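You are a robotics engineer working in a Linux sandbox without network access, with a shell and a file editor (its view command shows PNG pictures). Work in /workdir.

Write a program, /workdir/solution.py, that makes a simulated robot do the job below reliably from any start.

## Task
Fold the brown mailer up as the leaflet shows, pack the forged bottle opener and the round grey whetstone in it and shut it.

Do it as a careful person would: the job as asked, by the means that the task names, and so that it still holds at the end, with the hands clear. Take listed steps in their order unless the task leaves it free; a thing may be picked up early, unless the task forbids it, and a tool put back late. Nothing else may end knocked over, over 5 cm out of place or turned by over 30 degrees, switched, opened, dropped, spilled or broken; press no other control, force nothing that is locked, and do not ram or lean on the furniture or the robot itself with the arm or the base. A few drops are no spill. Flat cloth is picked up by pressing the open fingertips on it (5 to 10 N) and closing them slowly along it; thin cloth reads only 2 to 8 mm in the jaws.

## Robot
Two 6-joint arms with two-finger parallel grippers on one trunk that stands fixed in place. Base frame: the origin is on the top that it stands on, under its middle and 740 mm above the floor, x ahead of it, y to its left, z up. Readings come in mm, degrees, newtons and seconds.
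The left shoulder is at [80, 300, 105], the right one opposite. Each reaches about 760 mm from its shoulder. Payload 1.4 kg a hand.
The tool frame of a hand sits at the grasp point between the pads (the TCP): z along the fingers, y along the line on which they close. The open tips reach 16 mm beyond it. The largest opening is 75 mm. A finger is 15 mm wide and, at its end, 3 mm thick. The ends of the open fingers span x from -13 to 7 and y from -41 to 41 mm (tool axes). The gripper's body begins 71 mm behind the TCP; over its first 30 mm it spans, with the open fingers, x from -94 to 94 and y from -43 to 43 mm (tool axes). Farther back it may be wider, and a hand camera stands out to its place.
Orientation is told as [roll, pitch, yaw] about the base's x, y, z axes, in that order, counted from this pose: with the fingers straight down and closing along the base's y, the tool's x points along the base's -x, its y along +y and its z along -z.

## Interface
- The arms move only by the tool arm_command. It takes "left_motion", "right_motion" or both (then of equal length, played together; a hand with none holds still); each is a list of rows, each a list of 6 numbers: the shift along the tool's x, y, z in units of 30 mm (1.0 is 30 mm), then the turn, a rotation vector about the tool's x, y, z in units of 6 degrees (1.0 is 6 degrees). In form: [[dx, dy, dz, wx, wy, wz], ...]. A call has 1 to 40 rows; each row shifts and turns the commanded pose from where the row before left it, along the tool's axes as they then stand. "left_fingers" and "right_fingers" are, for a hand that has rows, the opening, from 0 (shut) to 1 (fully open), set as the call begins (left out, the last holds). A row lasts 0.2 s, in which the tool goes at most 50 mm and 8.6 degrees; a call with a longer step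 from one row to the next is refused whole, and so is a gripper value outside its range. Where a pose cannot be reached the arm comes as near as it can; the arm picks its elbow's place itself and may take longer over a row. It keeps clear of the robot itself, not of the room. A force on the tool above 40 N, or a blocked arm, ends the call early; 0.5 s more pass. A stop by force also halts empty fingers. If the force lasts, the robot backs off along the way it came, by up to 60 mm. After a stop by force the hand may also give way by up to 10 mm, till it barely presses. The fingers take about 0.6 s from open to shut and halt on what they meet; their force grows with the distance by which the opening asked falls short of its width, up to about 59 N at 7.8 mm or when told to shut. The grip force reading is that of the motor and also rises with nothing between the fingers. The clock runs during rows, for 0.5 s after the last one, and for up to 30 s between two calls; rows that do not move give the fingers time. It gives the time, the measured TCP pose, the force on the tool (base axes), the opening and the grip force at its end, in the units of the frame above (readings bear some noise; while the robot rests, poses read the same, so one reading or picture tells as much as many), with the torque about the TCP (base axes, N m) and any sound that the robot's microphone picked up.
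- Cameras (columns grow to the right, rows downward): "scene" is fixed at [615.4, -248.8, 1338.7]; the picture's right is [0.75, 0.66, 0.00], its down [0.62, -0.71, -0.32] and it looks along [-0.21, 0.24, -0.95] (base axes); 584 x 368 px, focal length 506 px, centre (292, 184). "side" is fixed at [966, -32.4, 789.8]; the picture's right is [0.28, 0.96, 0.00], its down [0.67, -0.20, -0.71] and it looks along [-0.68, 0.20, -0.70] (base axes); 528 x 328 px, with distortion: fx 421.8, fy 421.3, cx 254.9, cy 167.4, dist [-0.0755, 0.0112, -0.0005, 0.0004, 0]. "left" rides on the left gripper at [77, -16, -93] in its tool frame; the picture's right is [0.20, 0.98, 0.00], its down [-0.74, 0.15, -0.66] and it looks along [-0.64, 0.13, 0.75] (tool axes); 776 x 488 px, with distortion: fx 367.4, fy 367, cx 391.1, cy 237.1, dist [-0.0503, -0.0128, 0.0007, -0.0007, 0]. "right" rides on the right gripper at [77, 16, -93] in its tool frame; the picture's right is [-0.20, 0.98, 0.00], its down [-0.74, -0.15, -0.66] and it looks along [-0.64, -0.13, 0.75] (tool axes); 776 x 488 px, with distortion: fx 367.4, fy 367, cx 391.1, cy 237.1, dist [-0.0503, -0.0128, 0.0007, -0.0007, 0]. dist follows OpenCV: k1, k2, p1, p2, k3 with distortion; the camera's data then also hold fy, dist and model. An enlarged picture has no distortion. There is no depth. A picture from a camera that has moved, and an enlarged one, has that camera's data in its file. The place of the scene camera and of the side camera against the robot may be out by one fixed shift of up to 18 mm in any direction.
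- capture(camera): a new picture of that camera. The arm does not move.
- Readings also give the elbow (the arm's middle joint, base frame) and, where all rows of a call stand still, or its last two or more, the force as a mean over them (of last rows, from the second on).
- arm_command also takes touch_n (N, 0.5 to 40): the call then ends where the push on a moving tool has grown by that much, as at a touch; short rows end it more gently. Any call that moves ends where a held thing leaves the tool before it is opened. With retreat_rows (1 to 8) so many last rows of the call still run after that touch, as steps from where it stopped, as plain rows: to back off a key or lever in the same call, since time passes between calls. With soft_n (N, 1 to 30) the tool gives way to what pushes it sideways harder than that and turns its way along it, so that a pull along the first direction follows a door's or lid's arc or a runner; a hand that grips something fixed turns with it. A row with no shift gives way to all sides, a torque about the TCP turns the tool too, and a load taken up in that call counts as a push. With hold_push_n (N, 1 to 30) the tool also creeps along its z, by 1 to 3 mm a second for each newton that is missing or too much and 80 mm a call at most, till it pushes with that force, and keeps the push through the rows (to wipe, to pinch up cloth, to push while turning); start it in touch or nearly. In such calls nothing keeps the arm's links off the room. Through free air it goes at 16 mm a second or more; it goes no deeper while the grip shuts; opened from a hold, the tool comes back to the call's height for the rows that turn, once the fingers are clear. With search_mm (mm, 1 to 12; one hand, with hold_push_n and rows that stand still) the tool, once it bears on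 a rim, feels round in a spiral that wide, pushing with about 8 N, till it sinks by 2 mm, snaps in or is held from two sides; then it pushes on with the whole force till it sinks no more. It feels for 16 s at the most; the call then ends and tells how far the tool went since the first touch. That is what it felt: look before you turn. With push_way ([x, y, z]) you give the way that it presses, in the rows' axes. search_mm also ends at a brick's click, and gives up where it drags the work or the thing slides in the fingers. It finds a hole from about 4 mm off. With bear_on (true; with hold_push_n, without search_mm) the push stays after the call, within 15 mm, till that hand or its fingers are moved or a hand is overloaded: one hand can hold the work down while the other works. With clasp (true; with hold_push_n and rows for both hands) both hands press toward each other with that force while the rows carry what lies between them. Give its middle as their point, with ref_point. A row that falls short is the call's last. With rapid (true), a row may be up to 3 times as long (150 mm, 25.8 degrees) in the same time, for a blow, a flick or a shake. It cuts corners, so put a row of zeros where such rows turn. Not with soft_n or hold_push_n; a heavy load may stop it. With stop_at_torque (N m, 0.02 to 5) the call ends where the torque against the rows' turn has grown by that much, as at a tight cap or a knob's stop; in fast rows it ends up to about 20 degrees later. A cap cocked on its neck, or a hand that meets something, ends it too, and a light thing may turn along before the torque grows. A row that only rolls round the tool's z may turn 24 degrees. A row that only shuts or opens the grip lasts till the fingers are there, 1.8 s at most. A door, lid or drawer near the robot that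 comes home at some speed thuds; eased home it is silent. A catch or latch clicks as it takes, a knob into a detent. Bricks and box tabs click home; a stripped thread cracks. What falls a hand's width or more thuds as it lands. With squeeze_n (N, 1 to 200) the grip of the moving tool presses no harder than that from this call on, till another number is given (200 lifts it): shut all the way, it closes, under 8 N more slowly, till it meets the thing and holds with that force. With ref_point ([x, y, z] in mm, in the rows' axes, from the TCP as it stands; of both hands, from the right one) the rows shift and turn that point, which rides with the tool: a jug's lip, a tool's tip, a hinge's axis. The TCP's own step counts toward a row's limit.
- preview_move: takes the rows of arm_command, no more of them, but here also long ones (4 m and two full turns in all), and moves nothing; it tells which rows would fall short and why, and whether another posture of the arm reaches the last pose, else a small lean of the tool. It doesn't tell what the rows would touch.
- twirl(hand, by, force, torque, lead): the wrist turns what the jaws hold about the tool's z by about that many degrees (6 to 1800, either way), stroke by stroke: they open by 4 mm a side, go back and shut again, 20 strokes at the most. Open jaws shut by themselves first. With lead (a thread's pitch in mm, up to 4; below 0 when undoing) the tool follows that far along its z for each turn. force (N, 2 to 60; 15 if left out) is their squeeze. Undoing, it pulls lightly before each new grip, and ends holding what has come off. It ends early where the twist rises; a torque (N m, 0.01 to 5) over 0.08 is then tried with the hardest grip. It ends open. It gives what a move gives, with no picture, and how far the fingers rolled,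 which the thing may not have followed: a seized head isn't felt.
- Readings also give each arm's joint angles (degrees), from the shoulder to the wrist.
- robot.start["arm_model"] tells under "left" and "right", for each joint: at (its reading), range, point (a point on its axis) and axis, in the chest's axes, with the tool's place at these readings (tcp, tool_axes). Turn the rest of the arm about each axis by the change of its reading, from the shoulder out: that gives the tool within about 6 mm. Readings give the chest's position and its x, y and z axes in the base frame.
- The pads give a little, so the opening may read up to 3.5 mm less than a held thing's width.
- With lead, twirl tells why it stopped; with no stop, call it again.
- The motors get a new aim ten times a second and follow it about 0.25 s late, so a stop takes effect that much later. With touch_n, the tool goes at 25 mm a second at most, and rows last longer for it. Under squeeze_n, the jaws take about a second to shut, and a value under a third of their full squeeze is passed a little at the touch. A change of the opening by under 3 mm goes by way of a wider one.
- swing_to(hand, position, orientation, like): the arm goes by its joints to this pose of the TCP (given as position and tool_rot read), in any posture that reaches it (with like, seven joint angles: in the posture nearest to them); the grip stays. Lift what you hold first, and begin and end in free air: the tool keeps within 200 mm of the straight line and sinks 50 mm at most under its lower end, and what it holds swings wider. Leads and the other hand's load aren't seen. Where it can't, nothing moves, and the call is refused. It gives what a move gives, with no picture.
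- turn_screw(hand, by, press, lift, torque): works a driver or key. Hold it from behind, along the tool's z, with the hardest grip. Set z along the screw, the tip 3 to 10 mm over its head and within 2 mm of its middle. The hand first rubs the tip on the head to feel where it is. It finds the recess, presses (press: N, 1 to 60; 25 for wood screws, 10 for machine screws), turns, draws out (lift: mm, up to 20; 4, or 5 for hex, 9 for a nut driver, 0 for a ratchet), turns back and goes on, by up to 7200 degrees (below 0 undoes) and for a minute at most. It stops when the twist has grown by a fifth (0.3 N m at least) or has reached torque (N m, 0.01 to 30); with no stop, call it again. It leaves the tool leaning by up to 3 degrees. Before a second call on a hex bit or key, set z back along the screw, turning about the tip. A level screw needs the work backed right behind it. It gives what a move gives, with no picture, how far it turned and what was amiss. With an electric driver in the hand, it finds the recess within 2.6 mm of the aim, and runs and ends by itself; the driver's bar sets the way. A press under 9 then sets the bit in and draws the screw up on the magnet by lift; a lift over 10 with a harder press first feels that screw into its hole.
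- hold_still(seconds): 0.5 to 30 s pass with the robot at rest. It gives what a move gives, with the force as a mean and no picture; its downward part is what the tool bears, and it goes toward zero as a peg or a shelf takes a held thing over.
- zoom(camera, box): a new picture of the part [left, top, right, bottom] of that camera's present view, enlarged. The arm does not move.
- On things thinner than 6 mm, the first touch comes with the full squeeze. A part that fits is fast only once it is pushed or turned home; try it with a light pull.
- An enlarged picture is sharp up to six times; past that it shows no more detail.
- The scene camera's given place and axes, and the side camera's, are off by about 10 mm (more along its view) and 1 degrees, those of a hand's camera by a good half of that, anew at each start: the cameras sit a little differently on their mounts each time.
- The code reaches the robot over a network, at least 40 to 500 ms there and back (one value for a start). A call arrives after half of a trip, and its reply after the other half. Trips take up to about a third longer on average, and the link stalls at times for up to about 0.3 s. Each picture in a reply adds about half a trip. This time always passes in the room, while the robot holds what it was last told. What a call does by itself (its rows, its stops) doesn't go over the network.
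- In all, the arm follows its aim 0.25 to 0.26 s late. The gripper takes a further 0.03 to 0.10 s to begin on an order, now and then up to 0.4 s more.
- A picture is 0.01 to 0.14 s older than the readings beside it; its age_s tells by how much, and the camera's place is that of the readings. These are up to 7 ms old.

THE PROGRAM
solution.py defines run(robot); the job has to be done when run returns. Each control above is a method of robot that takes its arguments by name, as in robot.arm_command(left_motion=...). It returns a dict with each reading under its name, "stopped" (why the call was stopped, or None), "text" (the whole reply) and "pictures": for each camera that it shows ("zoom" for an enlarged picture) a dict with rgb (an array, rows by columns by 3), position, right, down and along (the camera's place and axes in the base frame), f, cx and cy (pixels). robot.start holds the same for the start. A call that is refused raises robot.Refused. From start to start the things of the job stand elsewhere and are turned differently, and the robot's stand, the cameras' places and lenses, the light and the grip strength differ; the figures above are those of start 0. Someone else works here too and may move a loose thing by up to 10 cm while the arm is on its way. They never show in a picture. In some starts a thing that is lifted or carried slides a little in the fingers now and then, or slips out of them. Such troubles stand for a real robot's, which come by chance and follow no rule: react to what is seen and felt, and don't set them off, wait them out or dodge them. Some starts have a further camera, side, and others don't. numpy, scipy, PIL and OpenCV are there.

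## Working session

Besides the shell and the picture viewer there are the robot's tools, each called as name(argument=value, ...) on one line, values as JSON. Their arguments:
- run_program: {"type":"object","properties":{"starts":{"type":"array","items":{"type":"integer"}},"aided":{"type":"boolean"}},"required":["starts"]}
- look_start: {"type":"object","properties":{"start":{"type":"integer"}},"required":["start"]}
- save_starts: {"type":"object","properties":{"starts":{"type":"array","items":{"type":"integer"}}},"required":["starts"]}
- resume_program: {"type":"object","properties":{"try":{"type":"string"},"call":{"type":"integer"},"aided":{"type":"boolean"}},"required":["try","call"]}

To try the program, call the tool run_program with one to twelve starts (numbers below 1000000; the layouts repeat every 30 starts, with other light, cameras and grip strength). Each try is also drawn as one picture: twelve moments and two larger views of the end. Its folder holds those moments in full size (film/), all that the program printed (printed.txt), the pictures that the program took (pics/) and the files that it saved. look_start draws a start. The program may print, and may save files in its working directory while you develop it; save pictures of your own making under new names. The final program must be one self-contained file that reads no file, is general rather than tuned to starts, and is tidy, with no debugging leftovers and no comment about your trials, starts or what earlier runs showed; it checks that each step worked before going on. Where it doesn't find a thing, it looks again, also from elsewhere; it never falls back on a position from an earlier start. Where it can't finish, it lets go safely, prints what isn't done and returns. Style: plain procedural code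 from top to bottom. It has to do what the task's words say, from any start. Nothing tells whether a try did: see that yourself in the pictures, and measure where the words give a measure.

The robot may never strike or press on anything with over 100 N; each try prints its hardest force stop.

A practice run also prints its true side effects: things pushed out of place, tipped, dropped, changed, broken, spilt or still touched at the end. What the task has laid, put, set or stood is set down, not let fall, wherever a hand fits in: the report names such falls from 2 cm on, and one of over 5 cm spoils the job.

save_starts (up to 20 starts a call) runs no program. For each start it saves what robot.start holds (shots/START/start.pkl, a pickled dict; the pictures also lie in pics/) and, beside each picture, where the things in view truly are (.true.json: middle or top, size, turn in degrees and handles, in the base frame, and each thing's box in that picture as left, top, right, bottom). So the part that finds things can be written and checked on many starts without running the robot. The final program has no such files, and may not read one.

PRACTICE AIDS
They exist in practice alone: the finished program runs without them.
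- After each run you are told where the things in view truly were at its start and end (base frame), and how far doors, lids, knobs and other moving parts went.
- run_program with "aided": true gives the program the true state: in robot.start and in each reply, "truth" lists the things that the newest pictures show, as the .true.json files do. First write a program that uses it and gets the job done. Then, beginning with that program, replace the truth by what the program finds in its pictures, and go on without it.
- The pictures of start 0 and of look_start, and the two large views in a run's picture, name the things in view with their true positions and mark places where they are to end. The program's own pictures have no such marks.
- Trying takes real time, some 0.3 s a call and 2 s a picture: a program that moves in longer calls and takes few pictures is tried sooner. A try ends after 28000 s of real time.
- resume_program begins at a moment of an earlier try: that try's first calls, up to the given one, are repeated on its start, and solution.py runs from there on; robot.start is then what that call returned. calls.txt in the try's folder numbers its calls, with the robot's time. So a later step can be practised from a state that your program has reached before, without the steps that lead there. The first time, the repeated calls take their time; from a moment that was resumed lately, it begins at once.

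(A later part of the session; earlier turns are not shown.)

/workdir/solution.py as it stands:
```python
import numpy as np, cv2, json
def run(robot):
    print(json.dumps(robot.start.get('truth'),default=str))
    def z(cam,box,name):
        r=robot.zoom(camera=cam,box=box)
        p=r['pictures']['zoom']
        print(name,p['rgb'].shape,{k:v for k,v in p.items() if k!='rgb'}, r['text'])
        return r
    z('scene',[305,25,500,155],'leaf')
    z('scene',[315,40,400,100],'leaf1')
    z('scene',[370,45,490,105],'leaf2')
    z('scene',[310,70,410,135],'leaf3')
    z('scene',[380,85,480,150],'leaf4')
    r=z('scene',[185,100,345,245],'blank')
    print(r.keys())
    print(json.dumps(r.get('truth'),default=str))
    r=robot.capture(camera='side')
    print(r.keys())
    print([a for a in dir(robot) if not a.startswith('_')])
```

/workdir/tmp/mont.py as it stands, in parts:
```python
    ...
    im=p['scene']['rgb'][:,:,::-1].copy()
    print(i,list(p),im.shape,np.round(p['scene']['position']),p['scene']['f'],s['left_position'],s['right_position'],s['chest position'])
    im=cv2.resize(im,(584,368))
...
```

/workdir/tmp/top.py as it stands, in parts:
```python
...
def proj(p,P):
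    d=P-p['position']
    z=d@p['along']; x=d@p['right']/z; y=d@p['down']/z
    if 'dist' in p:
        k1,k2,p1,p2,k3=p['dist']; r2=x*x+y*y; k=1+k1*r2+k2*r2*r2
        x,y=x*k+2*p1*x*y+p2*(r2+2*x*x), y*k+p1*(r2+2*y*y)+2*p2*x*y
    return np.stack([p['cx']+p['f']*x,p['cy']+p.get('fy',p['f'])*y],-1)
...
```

View /workdir/tmp/t0.png

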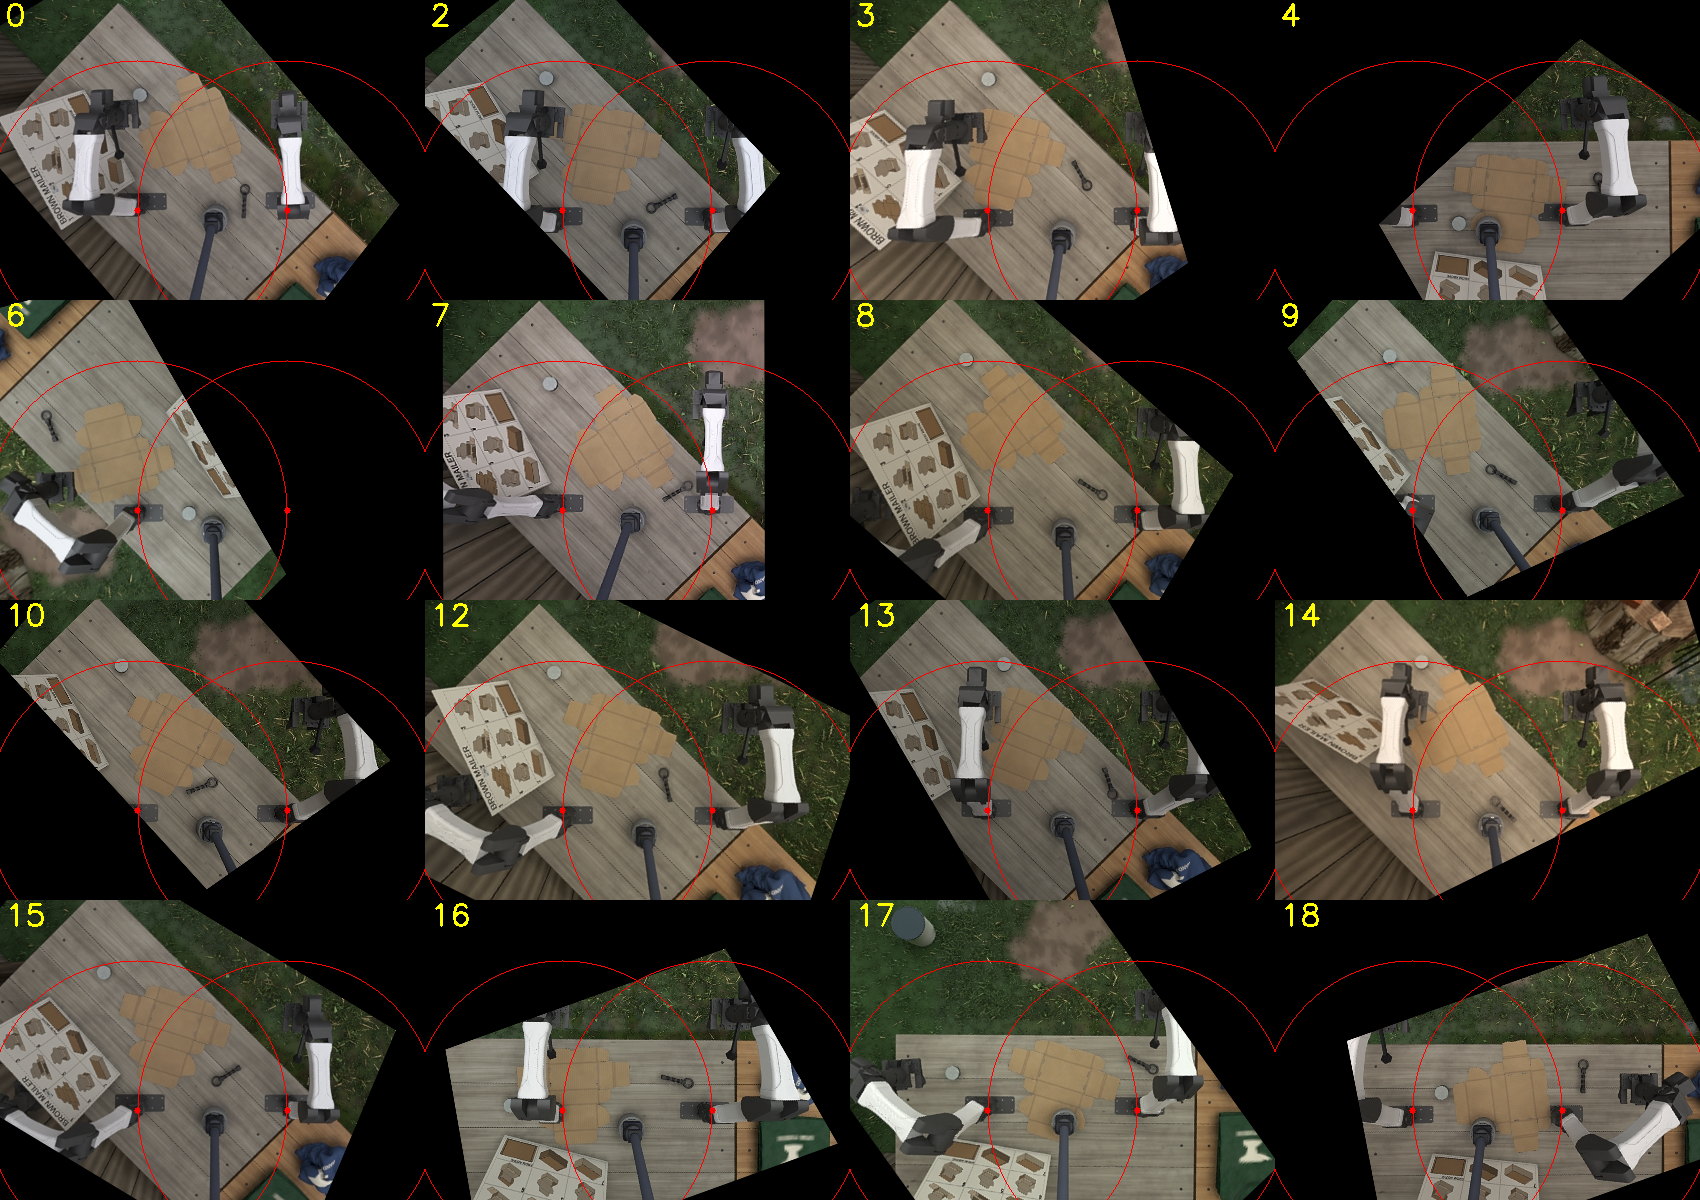

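View /workdir/tmp/t1.png

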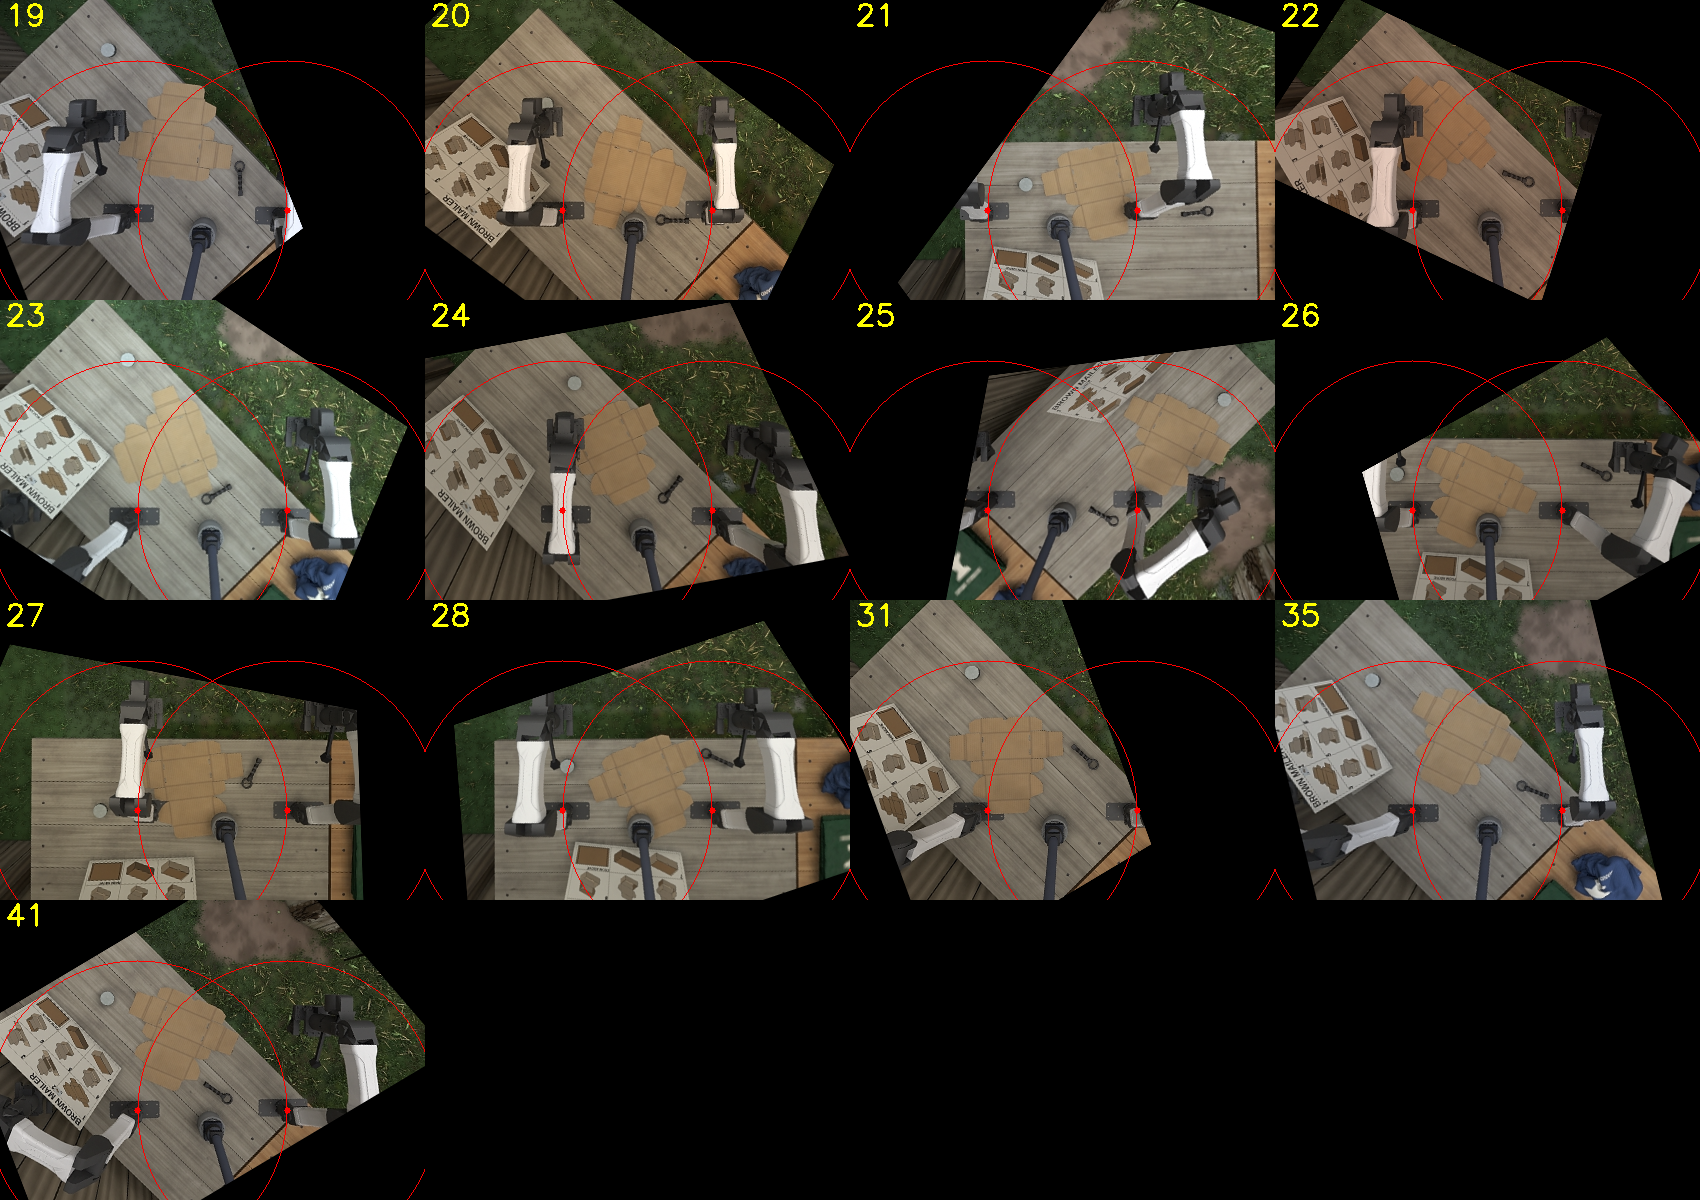

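```bash
mkdir -p /workdir/dev; cd /workdir; cat > dev/lib0.py <<'E'
import numpy as np, cv2, json, time, pickle
from scipy.spatial.transform import Rotation as Ro
np.set_printoptions(precision=1,suppress=True,linewidth=200)
R0=np.diag([-1.,1.,-1.])
def rpy2R(r): return Ro.from_euler('xyz',r,degrees=True).as_matrix()@R0
def R2rpy(R): return Ro.from_matrix(R@R0).as_euler('xyz',degrees=True)
def rot(ax,deg):
    ax=np.array(ax,float); return Ro.from_rotvec(ax/np.linalg.norm(ax)*np.radians(deg)).as_matrix()
S={}
def init(robot):
    S['robot']=robot; S['r']=robot.start; S['cmd']={h:meas(h) for h in('left','right')}; S['truth']={}
    S['log']=[]
    note(robot.start)
def note(r):
    if 'left_position' in r: S['r']=r
    for t in r.get('truth') or []: S['truth'][t['name'].replace('brown mailer ','')]=t
def meas(h):
    r=S['r']; return np.array(r[h+'_position'],float),rpy2R(r[h+'_tool_rot'])
def rows_for(h,way,step,turn):
    p,R=S['cmd'][h]; out=[]
    for q,Q in way:
        q=np.array(q,float)
        rv=Ro.from_matrix(R.T@Q).as_rotvec()
        n=max(1,int(np.ceil(max(np.linalg.norm(q-p)/step,np.degrees(np.linalg.norm(rv))/turn))))
        for i in range(n):
            d=(q-p)/(n-i)
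            out.append([*(R.T@d/30),*(np.degrees(rv)/n/6)])
            p=p+d; R=R@Ro.from_rotvec(rv/n).as_matrix()
    return out
def advance(h,rows):
    p,R=S['cmd'][h]
    for r in rows:
        p=p+R@np.array(r[:3])*30; R=R@Ro.from_rotvec(np.radians(np.array(r[3:])*6)).as_matrix()
    S['cmd'][h]=(p,R)
def go(h,way,f=None,step=30,turn=8,wait=0,tag='',**kw):
    rows=rows_for(h,way,step,turn)+[[0]*6]*wait
    while rows:
        a={h+'_motion':[[float(x) for x in r] for r in rows[:40]]}
        if f is not None: a[h+'_fingers']=f
        t=time.time()
        r=S['robot'].arm_command(**a,**kw); note(r); advance(h,rows[:40]); rows=rows[40:]
        p,R=meas(h); c,C=S['cmd'][h]
        print(tag,h,'t',r['time'],'cmd',c,'err',p-c,'rerr',np.degrees(Ro.from_matrix(R@C.T).as_rotvec()),'F',r[h+'_contact_force'],'w',r[h+'_width'],'stop',r['stopped'],list(r.get('pictures',{})),'%.1fs'%(time.time()-t))
        if r['stopped']:
            S['cmd'][h]=meas(h); break
    return r
def cap(c):
    r=S['robot'].capture(camera=c); note(r); return r['pictures'][c]
def proj(p,P):
    d=np.array(P,float)-p['position']
    z=d@p['along']; x=d@p['right']/z; y=d@p['down']/z
    if 'dist' in p:
        k1,k2,p1,p2,k3=p['dist']; r2=x*x+y*y; k=1+k1*r2+k2*r2*r2
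        x,y=x*k+2*p1*x*y+p2*(r2+2*x*x), y*k+p1*(r2+2*y*y)+2*p2*x*y
    return np.stack([p['cx']+p['f']*x,p['cy']+p.get('fy',p['f'])*y],-1)
def zoomat(c,P,mm):
    p=S['robot'].start['pictures'][c]; u,v=proj(p,P); w=mm*p['f']/((P-p['position'])@p['along'])/2
    H,W=p['rgb'].shape[:2]; hh=w*H/W
    u=np.clip(u,w,W-w); v=np.clip(v,hh,H-hh)
    r=S['robot'].zoom(camera=c,box=[int(u-w),int(v-hh),int(u+w),int(v+hh)]); note(r); return r['pictures']['zoom']
def angles(r=None):
    T=S['truth']; b=T['brown mailer']
    print('   TRUTH',b['centre'],b['yaw'],b['tilt'],{k:t['now'] for k,t in T.items() if 'now' in t and abs(t['now'])>0.4})
E
cat > dev/e1.py <<'E'
def run(robot):
    init(robot)
    L=np.diag([-1.,1,-1])
    r=go('left',[((350,230,120),L)],f=0.0)
    print(r['text']); print(r.keys())
    r=go('left',[((350,230,120),L)],wait=3)
    r=go('right',[((330,-100,110),rot((0,0,1),90)@L)],f=1.0)
    r=go('left',[((350,170,110),rot((0,0,1),-90)@L)])
    t=time.time(); cap('left'); print(time.time()-t); cap('right')
    zoomat('side',np.array([340,170,160]),450); zoomat('side',np.array([330,-100,160]),450)
    zoomat('scene',np.array([340,30,100]),600)
    r=go('left',[((350,170,110),rot((0,0,1),0)@L)],f=1.0)
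    r=go('right',[((330,-100,110),rot((0,0,1),90)@L)],f=0.0,wait=3)
    cap('left');cap('right')
    zoomat('side',np.array([340,170,160]),450); zoomat('side',np.array([330,-100,160]),450)
    print(robot.preview_move(left_motion=[[0,0,2,0,0,0],[0,0,0,0,10,0],[0,0,0,0,-20,0]]))
    r=go('left',[((350,170,-10),L)],touch_n=4,step=5,f=0)
    print(r['text'])
    r=go('left',[(S['cmd']['left'][0],S['cmd']['left'][1])],wait=3)
    cap('left'); angles()
    r=go('left',[((350,170,60),L)])
    r=robot.hold_still(seconds=1); print(r['text'],r.keys())
E
cat dev/lib0.py dev/e1.py > solution.py
```

```text
(no output)
```

run_program(starts=[2], aided=true)

```text
start 2: the program ran to its end; ended at 28 s after 21 calls; force stops 0; side effects: none; picture: runs/004_start2/film.png
truly, at the start (base frame, mm): brown mailer middle [375.0, 115.0, 2.0], turned 79.0 degrees; forged bottle opener middle [114.0, -110.0, 9.0], turned 117.0 degrees; brown mailer inside top [371.0, 116.0, 3.0], turned 79.0 degrees; round grey whetstone middle [602.0, 342.0, 9.0], turned -89.0 degrees; brown mailer right inner wall middle [412.0, 305.0, 2.0], turned to 0.0 degrees (shut 90.0, open 0.0); brown mailer right wall top middle [406.0, 273.0, 2.0], turned to 0.0 degrees (shut 90.0, open 0.0); brown mailer right outer wall middle [399.0, 241.0, 2.0], turned to -0.0 degrees (shut 90.0, open 0.0); brown mailer right back ear middle [318.0, 247.0, 2.0], turned to 0.0 degrees (shut 90.0, open 0.0); brown mailer right front ear middle [477.0, 216.0, 2.0], turned to -0.0 degrees (shut 90.0, open 0.0); brown mailer right lid wing middle [236.0, 253.0, 2.0], turned to 0.0 degrees (shut 90.0, open 0.0); brown mailer back wall middle [294.0, 131.0, 2.0], turned to -0.0 degrees (shut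 90.0, open 0.0); brown mailer front wall middle [455.0, 100.0, 2.0], turned to -0.0 degrees (shut 90.0, open 0.0); brown mailer left inner wall middle [338.0, -74.0, 2.0], turned to 0.0 degrees (shut 90.0, open 0.0); brown mailer lid middle [215.0, 146.0, 2.0], turned to -0.0 degrees (shut 90.0, open 0.0); leaflet middle [359.0, 562.0, 133.0], turned 32.0 degrees; brown mailer left wall top middle [344.0, -42.0, 2.0], turned to 0.0 degrees (shut 90.0, open 0.0)
truly, at the end (base frame, mm): brown mailer middle [375.0, 115.0, 2.0], turned 79.0 degrees; forged bottle opener middle [114.0, -110.0, 9.0], turned 117.0 degrees; brown mailer inside top [371.0, 116.0, 3.0], turned 79.0 degrees; round grey whetstone middle [602.0, 342.0, 9.0], turned -89.0 degrees; brown mailer back wall middle [294.0, 131.0, 2.0], turned to 0.0 degrees (shut 90.0, open 0.0); brown mailer right back ear middle [318.0, 247.0, 2.0], turned to 0.0 degrees (shut 90.0, open 0.0); brown mailer right outer wall middle [399.0, 241.0, 2.0], turned to 0.0 degrees (shut 90.0, open 0.0); brown mailer left inner wall middle [338.0, -74.0, 2.0], turned to -0.0 degrees (shut 90.0, open 0.0); brown mailer right wall top middle [406.0, 273.0, 2.0], turned to -0.0 degrees (shut 90.0, open 0.0); brown mailer left wall top middle [344.0, -42.0, 2.0], turned to -0.0 degrees (shut 90.0, open 0.0); brown mailer front wall middle [455.0, 100.0, 2.0], turned to -0.0 degrees (shut 90.0, open 0.0); brown mailer lid middle [215.0, 146.0, 2.0], turned to -0.0 degrees (shut 90.0, open 0.0); brown mailer right front ear middle [477.0, 216.0, 2.0], turned to 0.0 degrees (shut 90.0, open 0.0); brown mailer right lid wing middle [236.0, 253.0, 2.0], turned to 0.0 degrees (shut 90.0, open 0.0); brown mailer left outer wall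 middle [351.0, -10.0, 2.0], turned to 0.0 degrees (shut 90.0, open 0.0); brown mailer right inner wall middle [412.0, 305.0, 2.0], turned to -0.0 degrees (shut 90.0, open 0.0)
truly, parts that move: brown mailer right inner wall turns from 90 (shut) to 0 (open) degrees: 0 at the start, 0 to 0 on the way, -0 at the end; brown mailer right wall top turns from 90 (shut) to 0 (open) degrees: 0 at the start, 0 to 0 on the way, -0 at the end; brown mailer right outer wall turns from 90 (shut) to 0 (open) degrees: -0 at the start, -0 to -0 on the way, 0 at the end; brown mailer right back ear turns from 90 (shut) to 0 (open) degrees: 0 at the start, 0 to 0 on the way, 0 at the end; brown mailer right front ear turns from 90 (shut) to 0 (open) degrees: -0 at the start, -0 to -0 on the way, 0 at the end; brown mailer right lid wing turns from 90 (shut) to 0 (open) degrees: 0 at the start, 0 to 0 on the way, 0 at the end; brown mailer back wall turns from 90 (shut) to 0 (open) degrees: -0 at the start, -0 to -0 on the way, 0 at the end; brown mailer front wall turns from 90 (shut) to 0 (open) degrees: -0 at the start, -0 to -0 on the way, -0 at the end
opped in row 23 (left hand): the force on the tool changed by as much as was asked; the commanded pose now lies on the row's line, as far along as the tool got [] 4.9s
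time: 23.2
left_position: [351.2, 168.1, 18.8]
left_tool_rot: [-0.4, -0.6, -0.5]
left_contact_force: [2.6, -0.5, 3.0]
left_torque: [0.02, 0.01, 0.0]
left_width: 0.1
left_grip_force: 38.6
left_joint angles: [21.5, 22.6, 0.0, 101.8, 54.9, 89.9, 21.0]
left_elbow: [172.1, 255.2, 348.6]
right_position: [329.2, -100.2, 111.1]
right_tool_rot: [0.3, -0.2, 89.5]
right_contact_force: [0.2, 0.0, 0.4]
right_torque: [-0.01, 0.01, 0.0]
right_width: 0.1
right_grip_force: 37.2
right_joint angles: [42.0, 20.3, 0.0, 83.8, 76.0, 89.7, -47.5]
right_elbow: [140.6, -226.1, 354.6]
left joints allow a turn about the tool's z of: [140.0, -100.0]
chest position: [0.0, 0.0, 105.0]
chest axes: [[1.0, 0.0, 0.0], [0.0, 1.0, 0.0], [0.0, 0.0, 1.0]]
stopped in row 23 (left hand): the force on the tool changed by as much as was asked; the commanded pose now lies on the row's line, as far along as the tool got
 left t 24.8 cmd [351.2 168.1  18.8] err [ 0.   0.7 -0.1] rerr [0.1 0.1 0.2] F [-0.7, -0.6, 0.9] w 0.1 stop None [] 2.8s
   TRUTH [375.0, 115.0, 2.0] 79.0 0 {}
 left t 26.3 cmd [350. 170.  60.] err [-3.5  0.9 -6.9] rerr [ 0.5  1.5 -0.2] F [1.3, 0.5, -0.8] w 0.1 stop None [] 1.7s
time: 28.0
left_position: [346.7, 171.0, 53.2]
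left_tool_rot: [0.5, 1.5, -0.2]
left_contact_force: [-0.1, -0.4, -0.3]
left_mean force: [0.04, -0.14, -0.97]
left_torque: [-0.03, -0.04, -0.02]
left_width: 0.1
left_grip_force: 38.1
left_joint angles: [21.3, 21.4, 0.0, 95.8, 64.4, 89.9, 21.1]
left_elbow: [167.2, 259.5, 352.7]
right_position: [329.2, -100.3, 111.0]
right_tool_rot: [0.3, -0.2, 89.5]
right_contact_force: [-0.6, -0.3, 0.0]
right_mean force: [0.09, -0.05, 0.29]
right_torque: [0.01, -0.03, -0.02]
right_width: 0.1
right_grip_force: 37.3
right_joint angles: [42.0, 20.3, 0.0, 83.8, 76.0, 89.7, -47.5]
right_elbow: [140.6, -226.1, 354.6]
chest position: [0.0, 0.0, 105.0]
chest axes: [[1.0, 0.0, 0.0], [0.0, 1.0, 0.0], [0.0, 0.0, 1.0]] dict_keys(['stopped', 'text', 'time', 'left_position', 'left_tool_rot', 'left_contact_force', 'left_mean force', 'left_torque', 'left_width', 'left_grip_force', 'left_joint angles', 'left_elbow', 'right_position', 'right_tool_rot', 'right_contact_force', 'right_mean force', 'right_torque', 'right_width', 'right_grip_force', 'right_joint angles', 'right_elbow', 'chest position', 'chest axes', 'truth', 'pictures'])
```

```bash
cd /workdir; d=$(ls -d runs/* | tail -1); cat $d/printed.txt | cut -c1-400; ls $d/pics | grep png
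```

```text
 left t 1.3 cmd [350. 230. 120.] err [1.7 2.5 0.5] rerr [-0.4  0.5 -0.1] F [2.6, 0.6, 0.6] w 0.0 stop None [] 1.1s
time: 1.3
left_position: [351.7, 232.5, 120.5]
left_tool_rot: [-0.4, 0.5, -0.1]
left_contact_force: [2.6, 0.6, 0.6]
left_torque: [0.0, 0.04, 0.0]
left_width: 0.0
left_grip_force: 39.5
left_joint angles: [11.2, 15.7, 0.0, 87.7, 76.9, 89.5, 11.1]
left_elbow: [149.0, 281.8, 359.1]
right_position: [397.3, -296.1, 124.6]
right_tool_rot: [0.5, 0.8, 0.9]
right_contact_force: [-0.6, 0.1, -0.9]
right_torque: [0.03, 0.05, 0.03]
right_width: 75.0
right_grip_force: 0.2
right_joint angles: [0.5, 25.5, 0.0, 73.6, 81.8, 89.5, -0.5]
right_elbow: [192.1, -300.4, 346.5]
left joints allow a turn about the tool's z of: [130.0, -110.0]
chest position: [0.0, 0.0, 105.0]
chest axes: [[1.0, 0.0, 0.0], [0.0, 1.0, 0.0], [0.0, 0.0, 1.0]]
dict_keys(['stopped', 'text', 'time', 'left_position', 'left_tool_rot', 'left_contact_force', 'left_torque', 'left_width', 'left_grip_force', 'left_joint angles', 'left_elbow', 'right_position', 'right_tool_rot', 'right_contact_force', 'right_torque', 'right_width', 'right_grip_force', 'right_joint angles', 'right_elbow', "left joints allow a turn about the tool's z of", 'chest position', 'chest a
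 left t 3.0 cmd [350. 230. 120.] err [1.5 2.2 0.4] rerr [-0.4  0.5 -0.1] F [1.6, -0.1, 0.8] w 0.0 stop None [] 1.1s
 right t 6.2 cmd [ 330. -100.  110.] err [-0.5 -0.4  1. ] rerr [ 0.4  0.3 -0.9] F [0.5, 0.2, 0.0] w 75.0 stop None [] 2.2s
 left t 9.3 cmd [350. 170. 110.] err [-0.5  1.2 -1.6] rerr [0.3 0.6 0.7] F [0.9, -0.3, -0.4] w 0.0 stop None [] 3.1s
1.9697701930999756
 left t 14.3 cmd [350. 170. 110.] err [ 0.8 -1.8  2.1] rerr [-0.2 -0.1 -0.7] F [1.7, -1.2, 1.3] w 75.0 stop None [] 2.4s
 right t 16.3 cmd [ 330. -100.  110.] err [-0.9 -0.3  1. ] rerr [ 0.1  0.2 -0.5] F [0.2, -0.9, 0.8] w 0.1 stop None [] 2.1s
{'stopped': None, 'text': 'left hand would fall short: row 2, 3 (row 2: joint 4 at its end (1 is at the shoulder); short by 2.0 mm and 37.0 degrees; another posture of the arm reaches the last pose)', 'left hand would fall short': 'row 2, 3 (row 2: joint 4 at its end (1 is at the shoulder); short by 2.0 mm and 37.0 degrees; another posture of the arm reaches the last pose)', 'truth': [{'name': 'br
 left t 23.2 cmd [350. 170. -10.] err [ 1.2 -1.9 28.8] rerr [-0.4 -0.6 -0.5] F [2.6, -0.5, 3.0] w 0.1 stop stopped in row 23 (left hand): the force on the tool changed by as much as was asked; the commanded pose now lies on the row's line, as far along as the tool got [] 4.9s
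time: 23.2
left_position: [351.2, 168.1, 18.8]
left_tool_rot: [-0.4, -0.6, -0.5]
left_contact_force: [2.6, -0.5, 3.0]
left_torque: [0.02, 0.01, 0.0]
left_width: 0.1
left_grip_force: 38.6
left_joint angles: [21.5, 22.6, 0.0, 101.8, 54.9, 89.9, 21.0]
left_elbow: [172.1, 255.2, 348.6]
right_position: [329.2, -100.2, 111.1]
right_tool_rot: [0.3, -0.2, 89.5]
right_contact_force: [0.2, 0.0, 0.4]
right_torque: [-0.01, 0.01, 0.0]
right_width: 0.1
right_grip_force: 37.2
right_joint angles: [42.0, 20.3, 0.0, 83.8, 76.0, 89.7, -47.5]
right_elbow: [140.6, -226.1, 354.6]
left joints allow a turn about the tool's z of: [140.0, -100.0]
chest position: [0.0, 0.0, 105.0]
chest axes: [[1.0, 0.0, 0.0], [0.0, 1.0, 0.0], [0.0, 0.0, 1.0]]
stopped in row 23 (left hand): the force on the tool changed by as much as was asked; the commanded pose now lies on the row's line, as far along as the tool got
 left t 24.8 cmd [351.2 168.1  18.8] err [ 0.   0.7 -0.1] rerr [0.1 0.1 0.2] F [-0.7, -0.6, 0.9] w 0.1 stop None [] 2.8s
   TRUTH [375.0, 115.0, 2.0] 79.0 0 {}
 left t 26.3 cmd [350. 170.  60.] err [-3.5  0.9 -6.9] rerr [ 0.5  1.5 -0.2] F [1.3, 0.5, -0.8] w 0.1 stop None [] 1.7s
time: 28.0
left_position: [346.7, 171.0, 53.2]
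left_tool_rot: [0.5, 1.5, -0.2]
left_contact_force: [-0.1, -0.4, -0.3]
left_mean force: [0.04, -0.14, -0.97]
left_torque: [-0.03, -0.04, -0.02]
left_width: 0.1
left_grip_force: 38.1
left_joint angles: [21.3, 21.4, 0.0, 95.8, 64.4, 89.9, 21.1]
left_elbow: [167.2, 259.5, 352.7]
right_position: [329.2, -100.3, 111.0]
right_tool_rot: [0.3, -0.2, 89.5]
right_contact_force: [-0.6, -0.3, 0.0]
right_mean force: [0.09, -0.05, 0.29]
right_torque: [0.01, -0.03, -0.02]
right_width: 0.1
right_grip_force: 37.3
right_joint angles: [42.0, 20.3, 0.0, 83.8, 76.0, 89.7, -47.5]
right_elbow: [140.6, -226.1, 354.6]
chest position: [0.0, 0.0, 105.0]
chest axes: [[1.0, 0.0, 0.0], [0.0, 1.0, 0.0], [0.0, 0.0, 1.0]] dict_keys(['stopped', 'text', 'time', 'left_position', 'left_tool_rot', 'left_contact_force', 'left_mean force', 'left_torque', 'left_width', 'left_grip_force', 'left_joint angles', 'left_elbow', 'right_position', 'right_tool_rot', 'right_contact_force', 'right_mean force', 'right_torque', 'right_width', 'right_grip_force', 'right_joi
000_left.png
000_right.png
000_scene.png
000_side.png
006_left.png
007_right.png
008_zoom.png
009_zoom.png
010_zoom.png
014_left.png
015_right.png
016_zoom.png
017_zoom.png
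022_left.png
```

```bash
cd /workdir; cat > dev/sheet.py <<'E'
import sys,cv2,numpy as np,glob,os
# usage: sheet.py out cols width files...
out,cols,w=sys.argv[1],int(sys.argv[2]),int(sys.argv[3])
ims=[]
for f in sys.argv[4:]:
    im=cv2.imread(f); h=int(w*0.63); im=cv2.resize(im,(w,h),interpolation=cv2.INTER_AREA if im.shape[1]>w else cv2.INTER_CUBIC)
    cv2.putText(im,os.path.basename(f)[:-4],(4,16),0,0.55,(0,255,255),2); ims.append(im)
while len(ims)%cols: ims.append(ims[0]*0)
cv2.imwrite(out,np.vstack([np.hstack(ims[i:i+cols]) for i in range(0,len(ims),cols)]))
E
d=runs/004_start2/pics; python3 dev/sheet.py tmp/s.png 3 640 $d/006* $d/007*png $d/008*png $d/009*png $d/010*png $d/015*png $d/016*png $d/017*png $d/022*png 2>/dev/null || python3 dev/sheet.py tmp/s.png 3 640 $d/006*png $d/007*png $d/008*png $d/009*png $d/010*png $d/015*png $d/016*png $d/017*png $d/022*png
```

```text
(no output)
```

View /workdir/tmp/s.png

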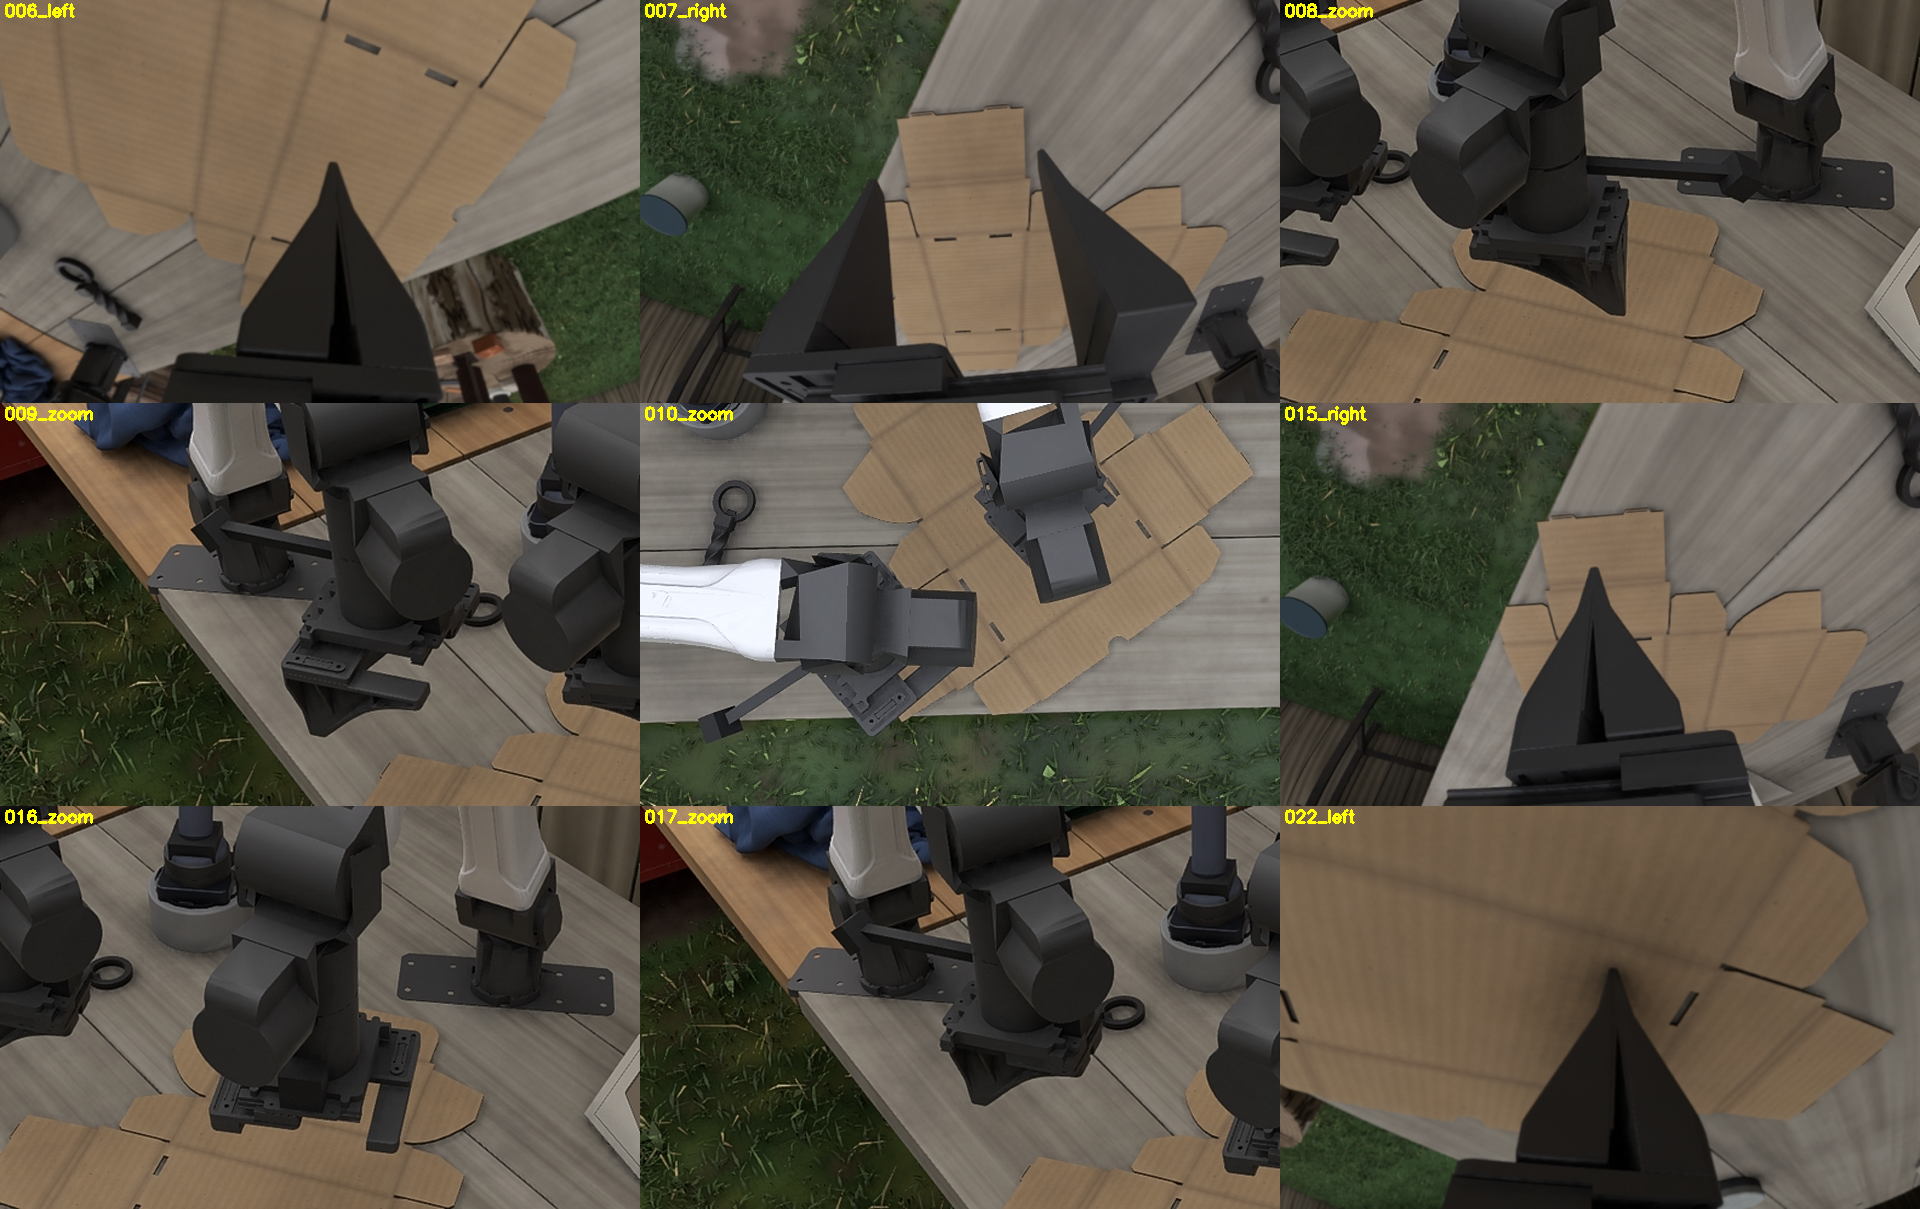

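```bash
cd /workdir; python3 - <<'E'
import re
s=open('dev/lib0.py').read()
s=s.replace("S={}\n","S={}\nimport builtins\n_LOG=open('log.txt','w')\ndef print(*a): builtins.print(*a,file=_LOG,flush=True)\n")
open('dev/lib0.py','w').write(s)
E
cat > dev/e2.py <<'E'
def run(robot):
    init(robot)
    L=np.diag([-1.,1,-1])
    T=S['truth']['brown mailer']; c=np.array(T['centre']); B=rot((0,0,1),T['yaw'])
    for q in [(130,0),(-130,0),(0,-60),(0,190),(100,120),(-100,120)]:
        zoomat('scene',c+B@np.array([*q,0.]),300)
    p=robot.start['pictures']['scene']
    P=np.array([480,-80,250.])
    v=P-p['position']; v/=np.linalg.norm(v)
    z=np.array([1,0.5,0.]); z-=v*(z@v); z/=np.linalg.norm(z)
    x=v; y=np.cross(z,x)
    A=np.stack([x,y,z],1)
    for f,R in [(1,A),(0,A),(0,A@rot((0,0,1),-90)),(1,A@rot((0,0,1),-90))]:
        go('right',[(P,R)],f=f,wait=3)
        p_,R_=meas('right'); print('POSE',p_.tolist(),R_.tolist())
        zoomat('scene',P-z*70,330)
        zoomat('scene',P-z*20,170)
E
cat dev/lib0.py dev/e2.py > solution.py
```

```text
(no output)
```

run_program(starts=[10], aided=true)

```text
start 10: the program ran to its end; ended at 13 s after 18 calls; force stops 0; side effects: none; picture: runs/005_start10/film.png
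truly, at the start (base frame, mm): brown mailer middle [395.0, 111.0, 2.0], turned 63.0 degrees; forged bottle opener middle [168.0, 24.0, 9.0], turned -69.0 degrees; brown mailer inside top [391.0, 112.0, 3.0], turned 63.0 degrees; round grey whetstone middle [652.0, 352.0, 9.0], turned 17.0 degrees; leaflet middle [389.0, 589.0, 133.0], turned 30.0 degrees; brown mailer left inner wall middle [307.0, -61.0, 2.0], turned to 0.0 degrees (shut 90.0, open 0.0); brown mailer left front ear middle [413.0, -31.0, 2.0], turned to -0.0 degrees (shut 90.0, open 0.0); brown mailer left wall top middle [321.0, -33.0, 2.0], turned to 0.0 degrees (shut 90.0, open 0.0); brown mailer left outer wall middle [336.0, -3.0, 2.0], turned to -0.0 degrees (shut 90.0, open 0.0); brown mailer left back ear middle [269.0, 42.0, 2.0], turned to 0.0 degrees (shut 90.0, open 0.0); brown mailer front wall middle [467.0, 73.0, 2.0], turned to -0.0 degrees (shut 90.0, open 0.0); brown mailer right lid wing middle [299.0, 281.0, 2.0], turned to 0.0 degrees (shut 90.0, open 0.0); brown mailer tuck flap middle [182.0, 219.0, 2.0], turned to -0.0 degrees (shut 90.0, open 0.0); brown mailer left lid wing middle [200.0, 88.0, 2.0], turned to 0.0 degrees (shut 90.0, open 0.0)
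truly, at the end (base frame, mm): brown mailer middle [395.0, 111.0, 2.0], turned 63.0 degrees; forged bottle opener middle [168.0, 24.0, 9.0], turned -69.0 degrees; brown mailer inside top [391.0, 112.0, 3.0], turned 63.0 degrees; round grey whetstone middle [652.0, 352.0, 9.0], turned 17.0 degrees; brown mailer left front ear middle [413.0, -31.0, 2.0], turned to -0.0 degrees (shut 90.0, open 0.0); leaflet middle [389.0, 589.0, 133.0], turned 30.0 degrees; brown mailer front wall middle [467.0, 73.0, 2.0], turned to -0.0 degrees (shut 90.0, open 0.0); brown mailer left outer wall middle [336.0, -3.0, 2.0], turned to -0.0 degrees (shut 90.0, open 0.0); brown mailer left wall top middle [321.0, -33.0, 2.0], turned to 0.0 degrees (shut 90.0, open 0.0); brown mailer left inner wall middle [307.0, -61.0, 2.0], turned to 0.0 degrees (shut 90.0, open 0.0); brown mailer left back ear middle [269.0, 42.0, 2.0], turned to 0.0 degrees (shut 90.0, open 0.0); brown mailer right front ear middle [520.0, 179.0, 2.0], turned to -0.0 degrees (shut 90.0, open 0.0); brown mailer back wall middle [322.0, 148.0, 2.0], turned to -0.0 degrees (shut 90.0, open 0.0); brown mailer right outer wall middle [453.0, 224.0, 2.0], turned to -0.0 degrees (shut 90.0, open 0.0); brown mailer left lid wing middle [200.0, 88.0, 2.0], turned to 0.0 degrees (shut 90.0, open 0.0); brown mailer right wall top middle [468.0, 254.0, 2.0], turned to 0.0 degrees (shut 90.0, open 0.0)
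truly, parts that move: brown mailer left inner wall turns from 90 (shut) to 0 (open) degrees: 0 at the start, 0 to 0 on the way, 0 at the end; brown mailer left front ear turns from 90 (shut) to 0 (open) degrees: -0 at the start, -0 to -0 on the way, -0 at the end; brown mailer left wall top turns from 90 (shut) to 0 (open) degrees: 0 at the start, 0 to 0 on the way, 0 at the end; brown mailer left outer wall turns from 90 (shut) to 0 (open) degrees: -0 at the start, -0 to -0 on the way, -0 at the end; brown mailer left back ear turns from 90 (shut) to 0 (open) degrees: 0 at the start, 0 to 0 on the way, 0 at the end; brown mailer front wall turns from 90 (shut) to 0 (open) degrees: -0 at the start, -0 to -0 on the way, -0 at the end; brown mailer right lid wing turns from 90 (shut) to 0 (open) degrees: 0 at the start, 0 to 0 on the way, 0 at the end; brown mailer tuck flap turns from 90 (shut) to 0 (open) degrees: -0 at the start, -0 to -0 on the way, -0 at the end
```

```bash
cd /workdir; d=$(ls -d runs/* | tail -1); ls $d; cat $d/log.txt | cut -c1-300; ls $d/pics | grep png | tr '\n' ' '; python3 dev/sheet.py tmp/s.png 4 480 $d/pics/0*zoom.png
```

```text
calls.txt
film
film.png
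log.txt
pics
printed.txt
solution.py
 right t 4.7 cmd [480. -80. 250.] err [ 0.  -3.8  6.5] rerr [ 0.7  0.1 -0.5] F [0.0, -0.1, 1.3] w 75.2 stop None [] 2.4s
POSE [480.0, -83.8, 256.5] [[0.16943729507057192, -0.39240655586571876, 0.9040509376980774], [-0.41108569131992495, 0.805563588374518, 0.42670347957005245], [-0.8957117602394131, -0.4439418880875912, -0.02482020487500769]]
 right t 6.8 cmd [480. -80. 250.] err [-0.4 -2.6  5.9] rerr [ 0.3 -0.1 -0.4] F [0.5, -1.0, 0.1] w 0.1 stop None [] 1.3s
POSE [479.6, -82.6, 255.9] [[0.17254336484736182, -0.3926175502751167, 0.9033715993228459], [-0.41655653151199024, 0.8019939925644282, 0.4281194832582004], [-0.8925858184521254, -0.45017451627844773, -0.025168662888900573]]
 right t 10.7 cmd [480. -80. 250.] err [-1.4  0.9  6.5] rerr [ 0.8 -0.2  0.1] F [-0.1, -0.4, 1.3] w 0.1 stop None [] 2.3s
POSE [478.6, -79.1, 256.5] [[0.3982649590120982, 0.17732824482838244, 0.8999665082708227], [-0.8022995574311873, -0.40825003595291415, 0.43548516425954753], [0.44463517918492734, -0.8954812123827777, -0.020321311489614483]]
 right t 12.8 cmd [480. -80. 250.] err [-1.3  0.5  5.5] rerr [ 0.6 -0.4  0.1] F [-0.1, 0.9, 0.5] w 75.1 stop None [] 1.5s
POSE [478.7, -79.5, 255.5] [[0.39722434732783557, 0.18098084596269337, 0.8996992560209232], [-0.8002032587866552, -0.41168378157970137, 0.4361091705197836], [0.4493189986158965, -0.8931754572192768, -0.01870935872613918]]
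000_left.png 000_right.png 000_scene.png 000_side.png 001_zoom.png 002_zoom.png 003_zoom.png 004_zoom.png 005_zoom.png 006_zoom.png 008_zoom.png 009_zoom.png 012_zoom.png 013_zoom.png 015_zoom.png 016_zoom.png 019_zoom.png 020_zoom.png 
```

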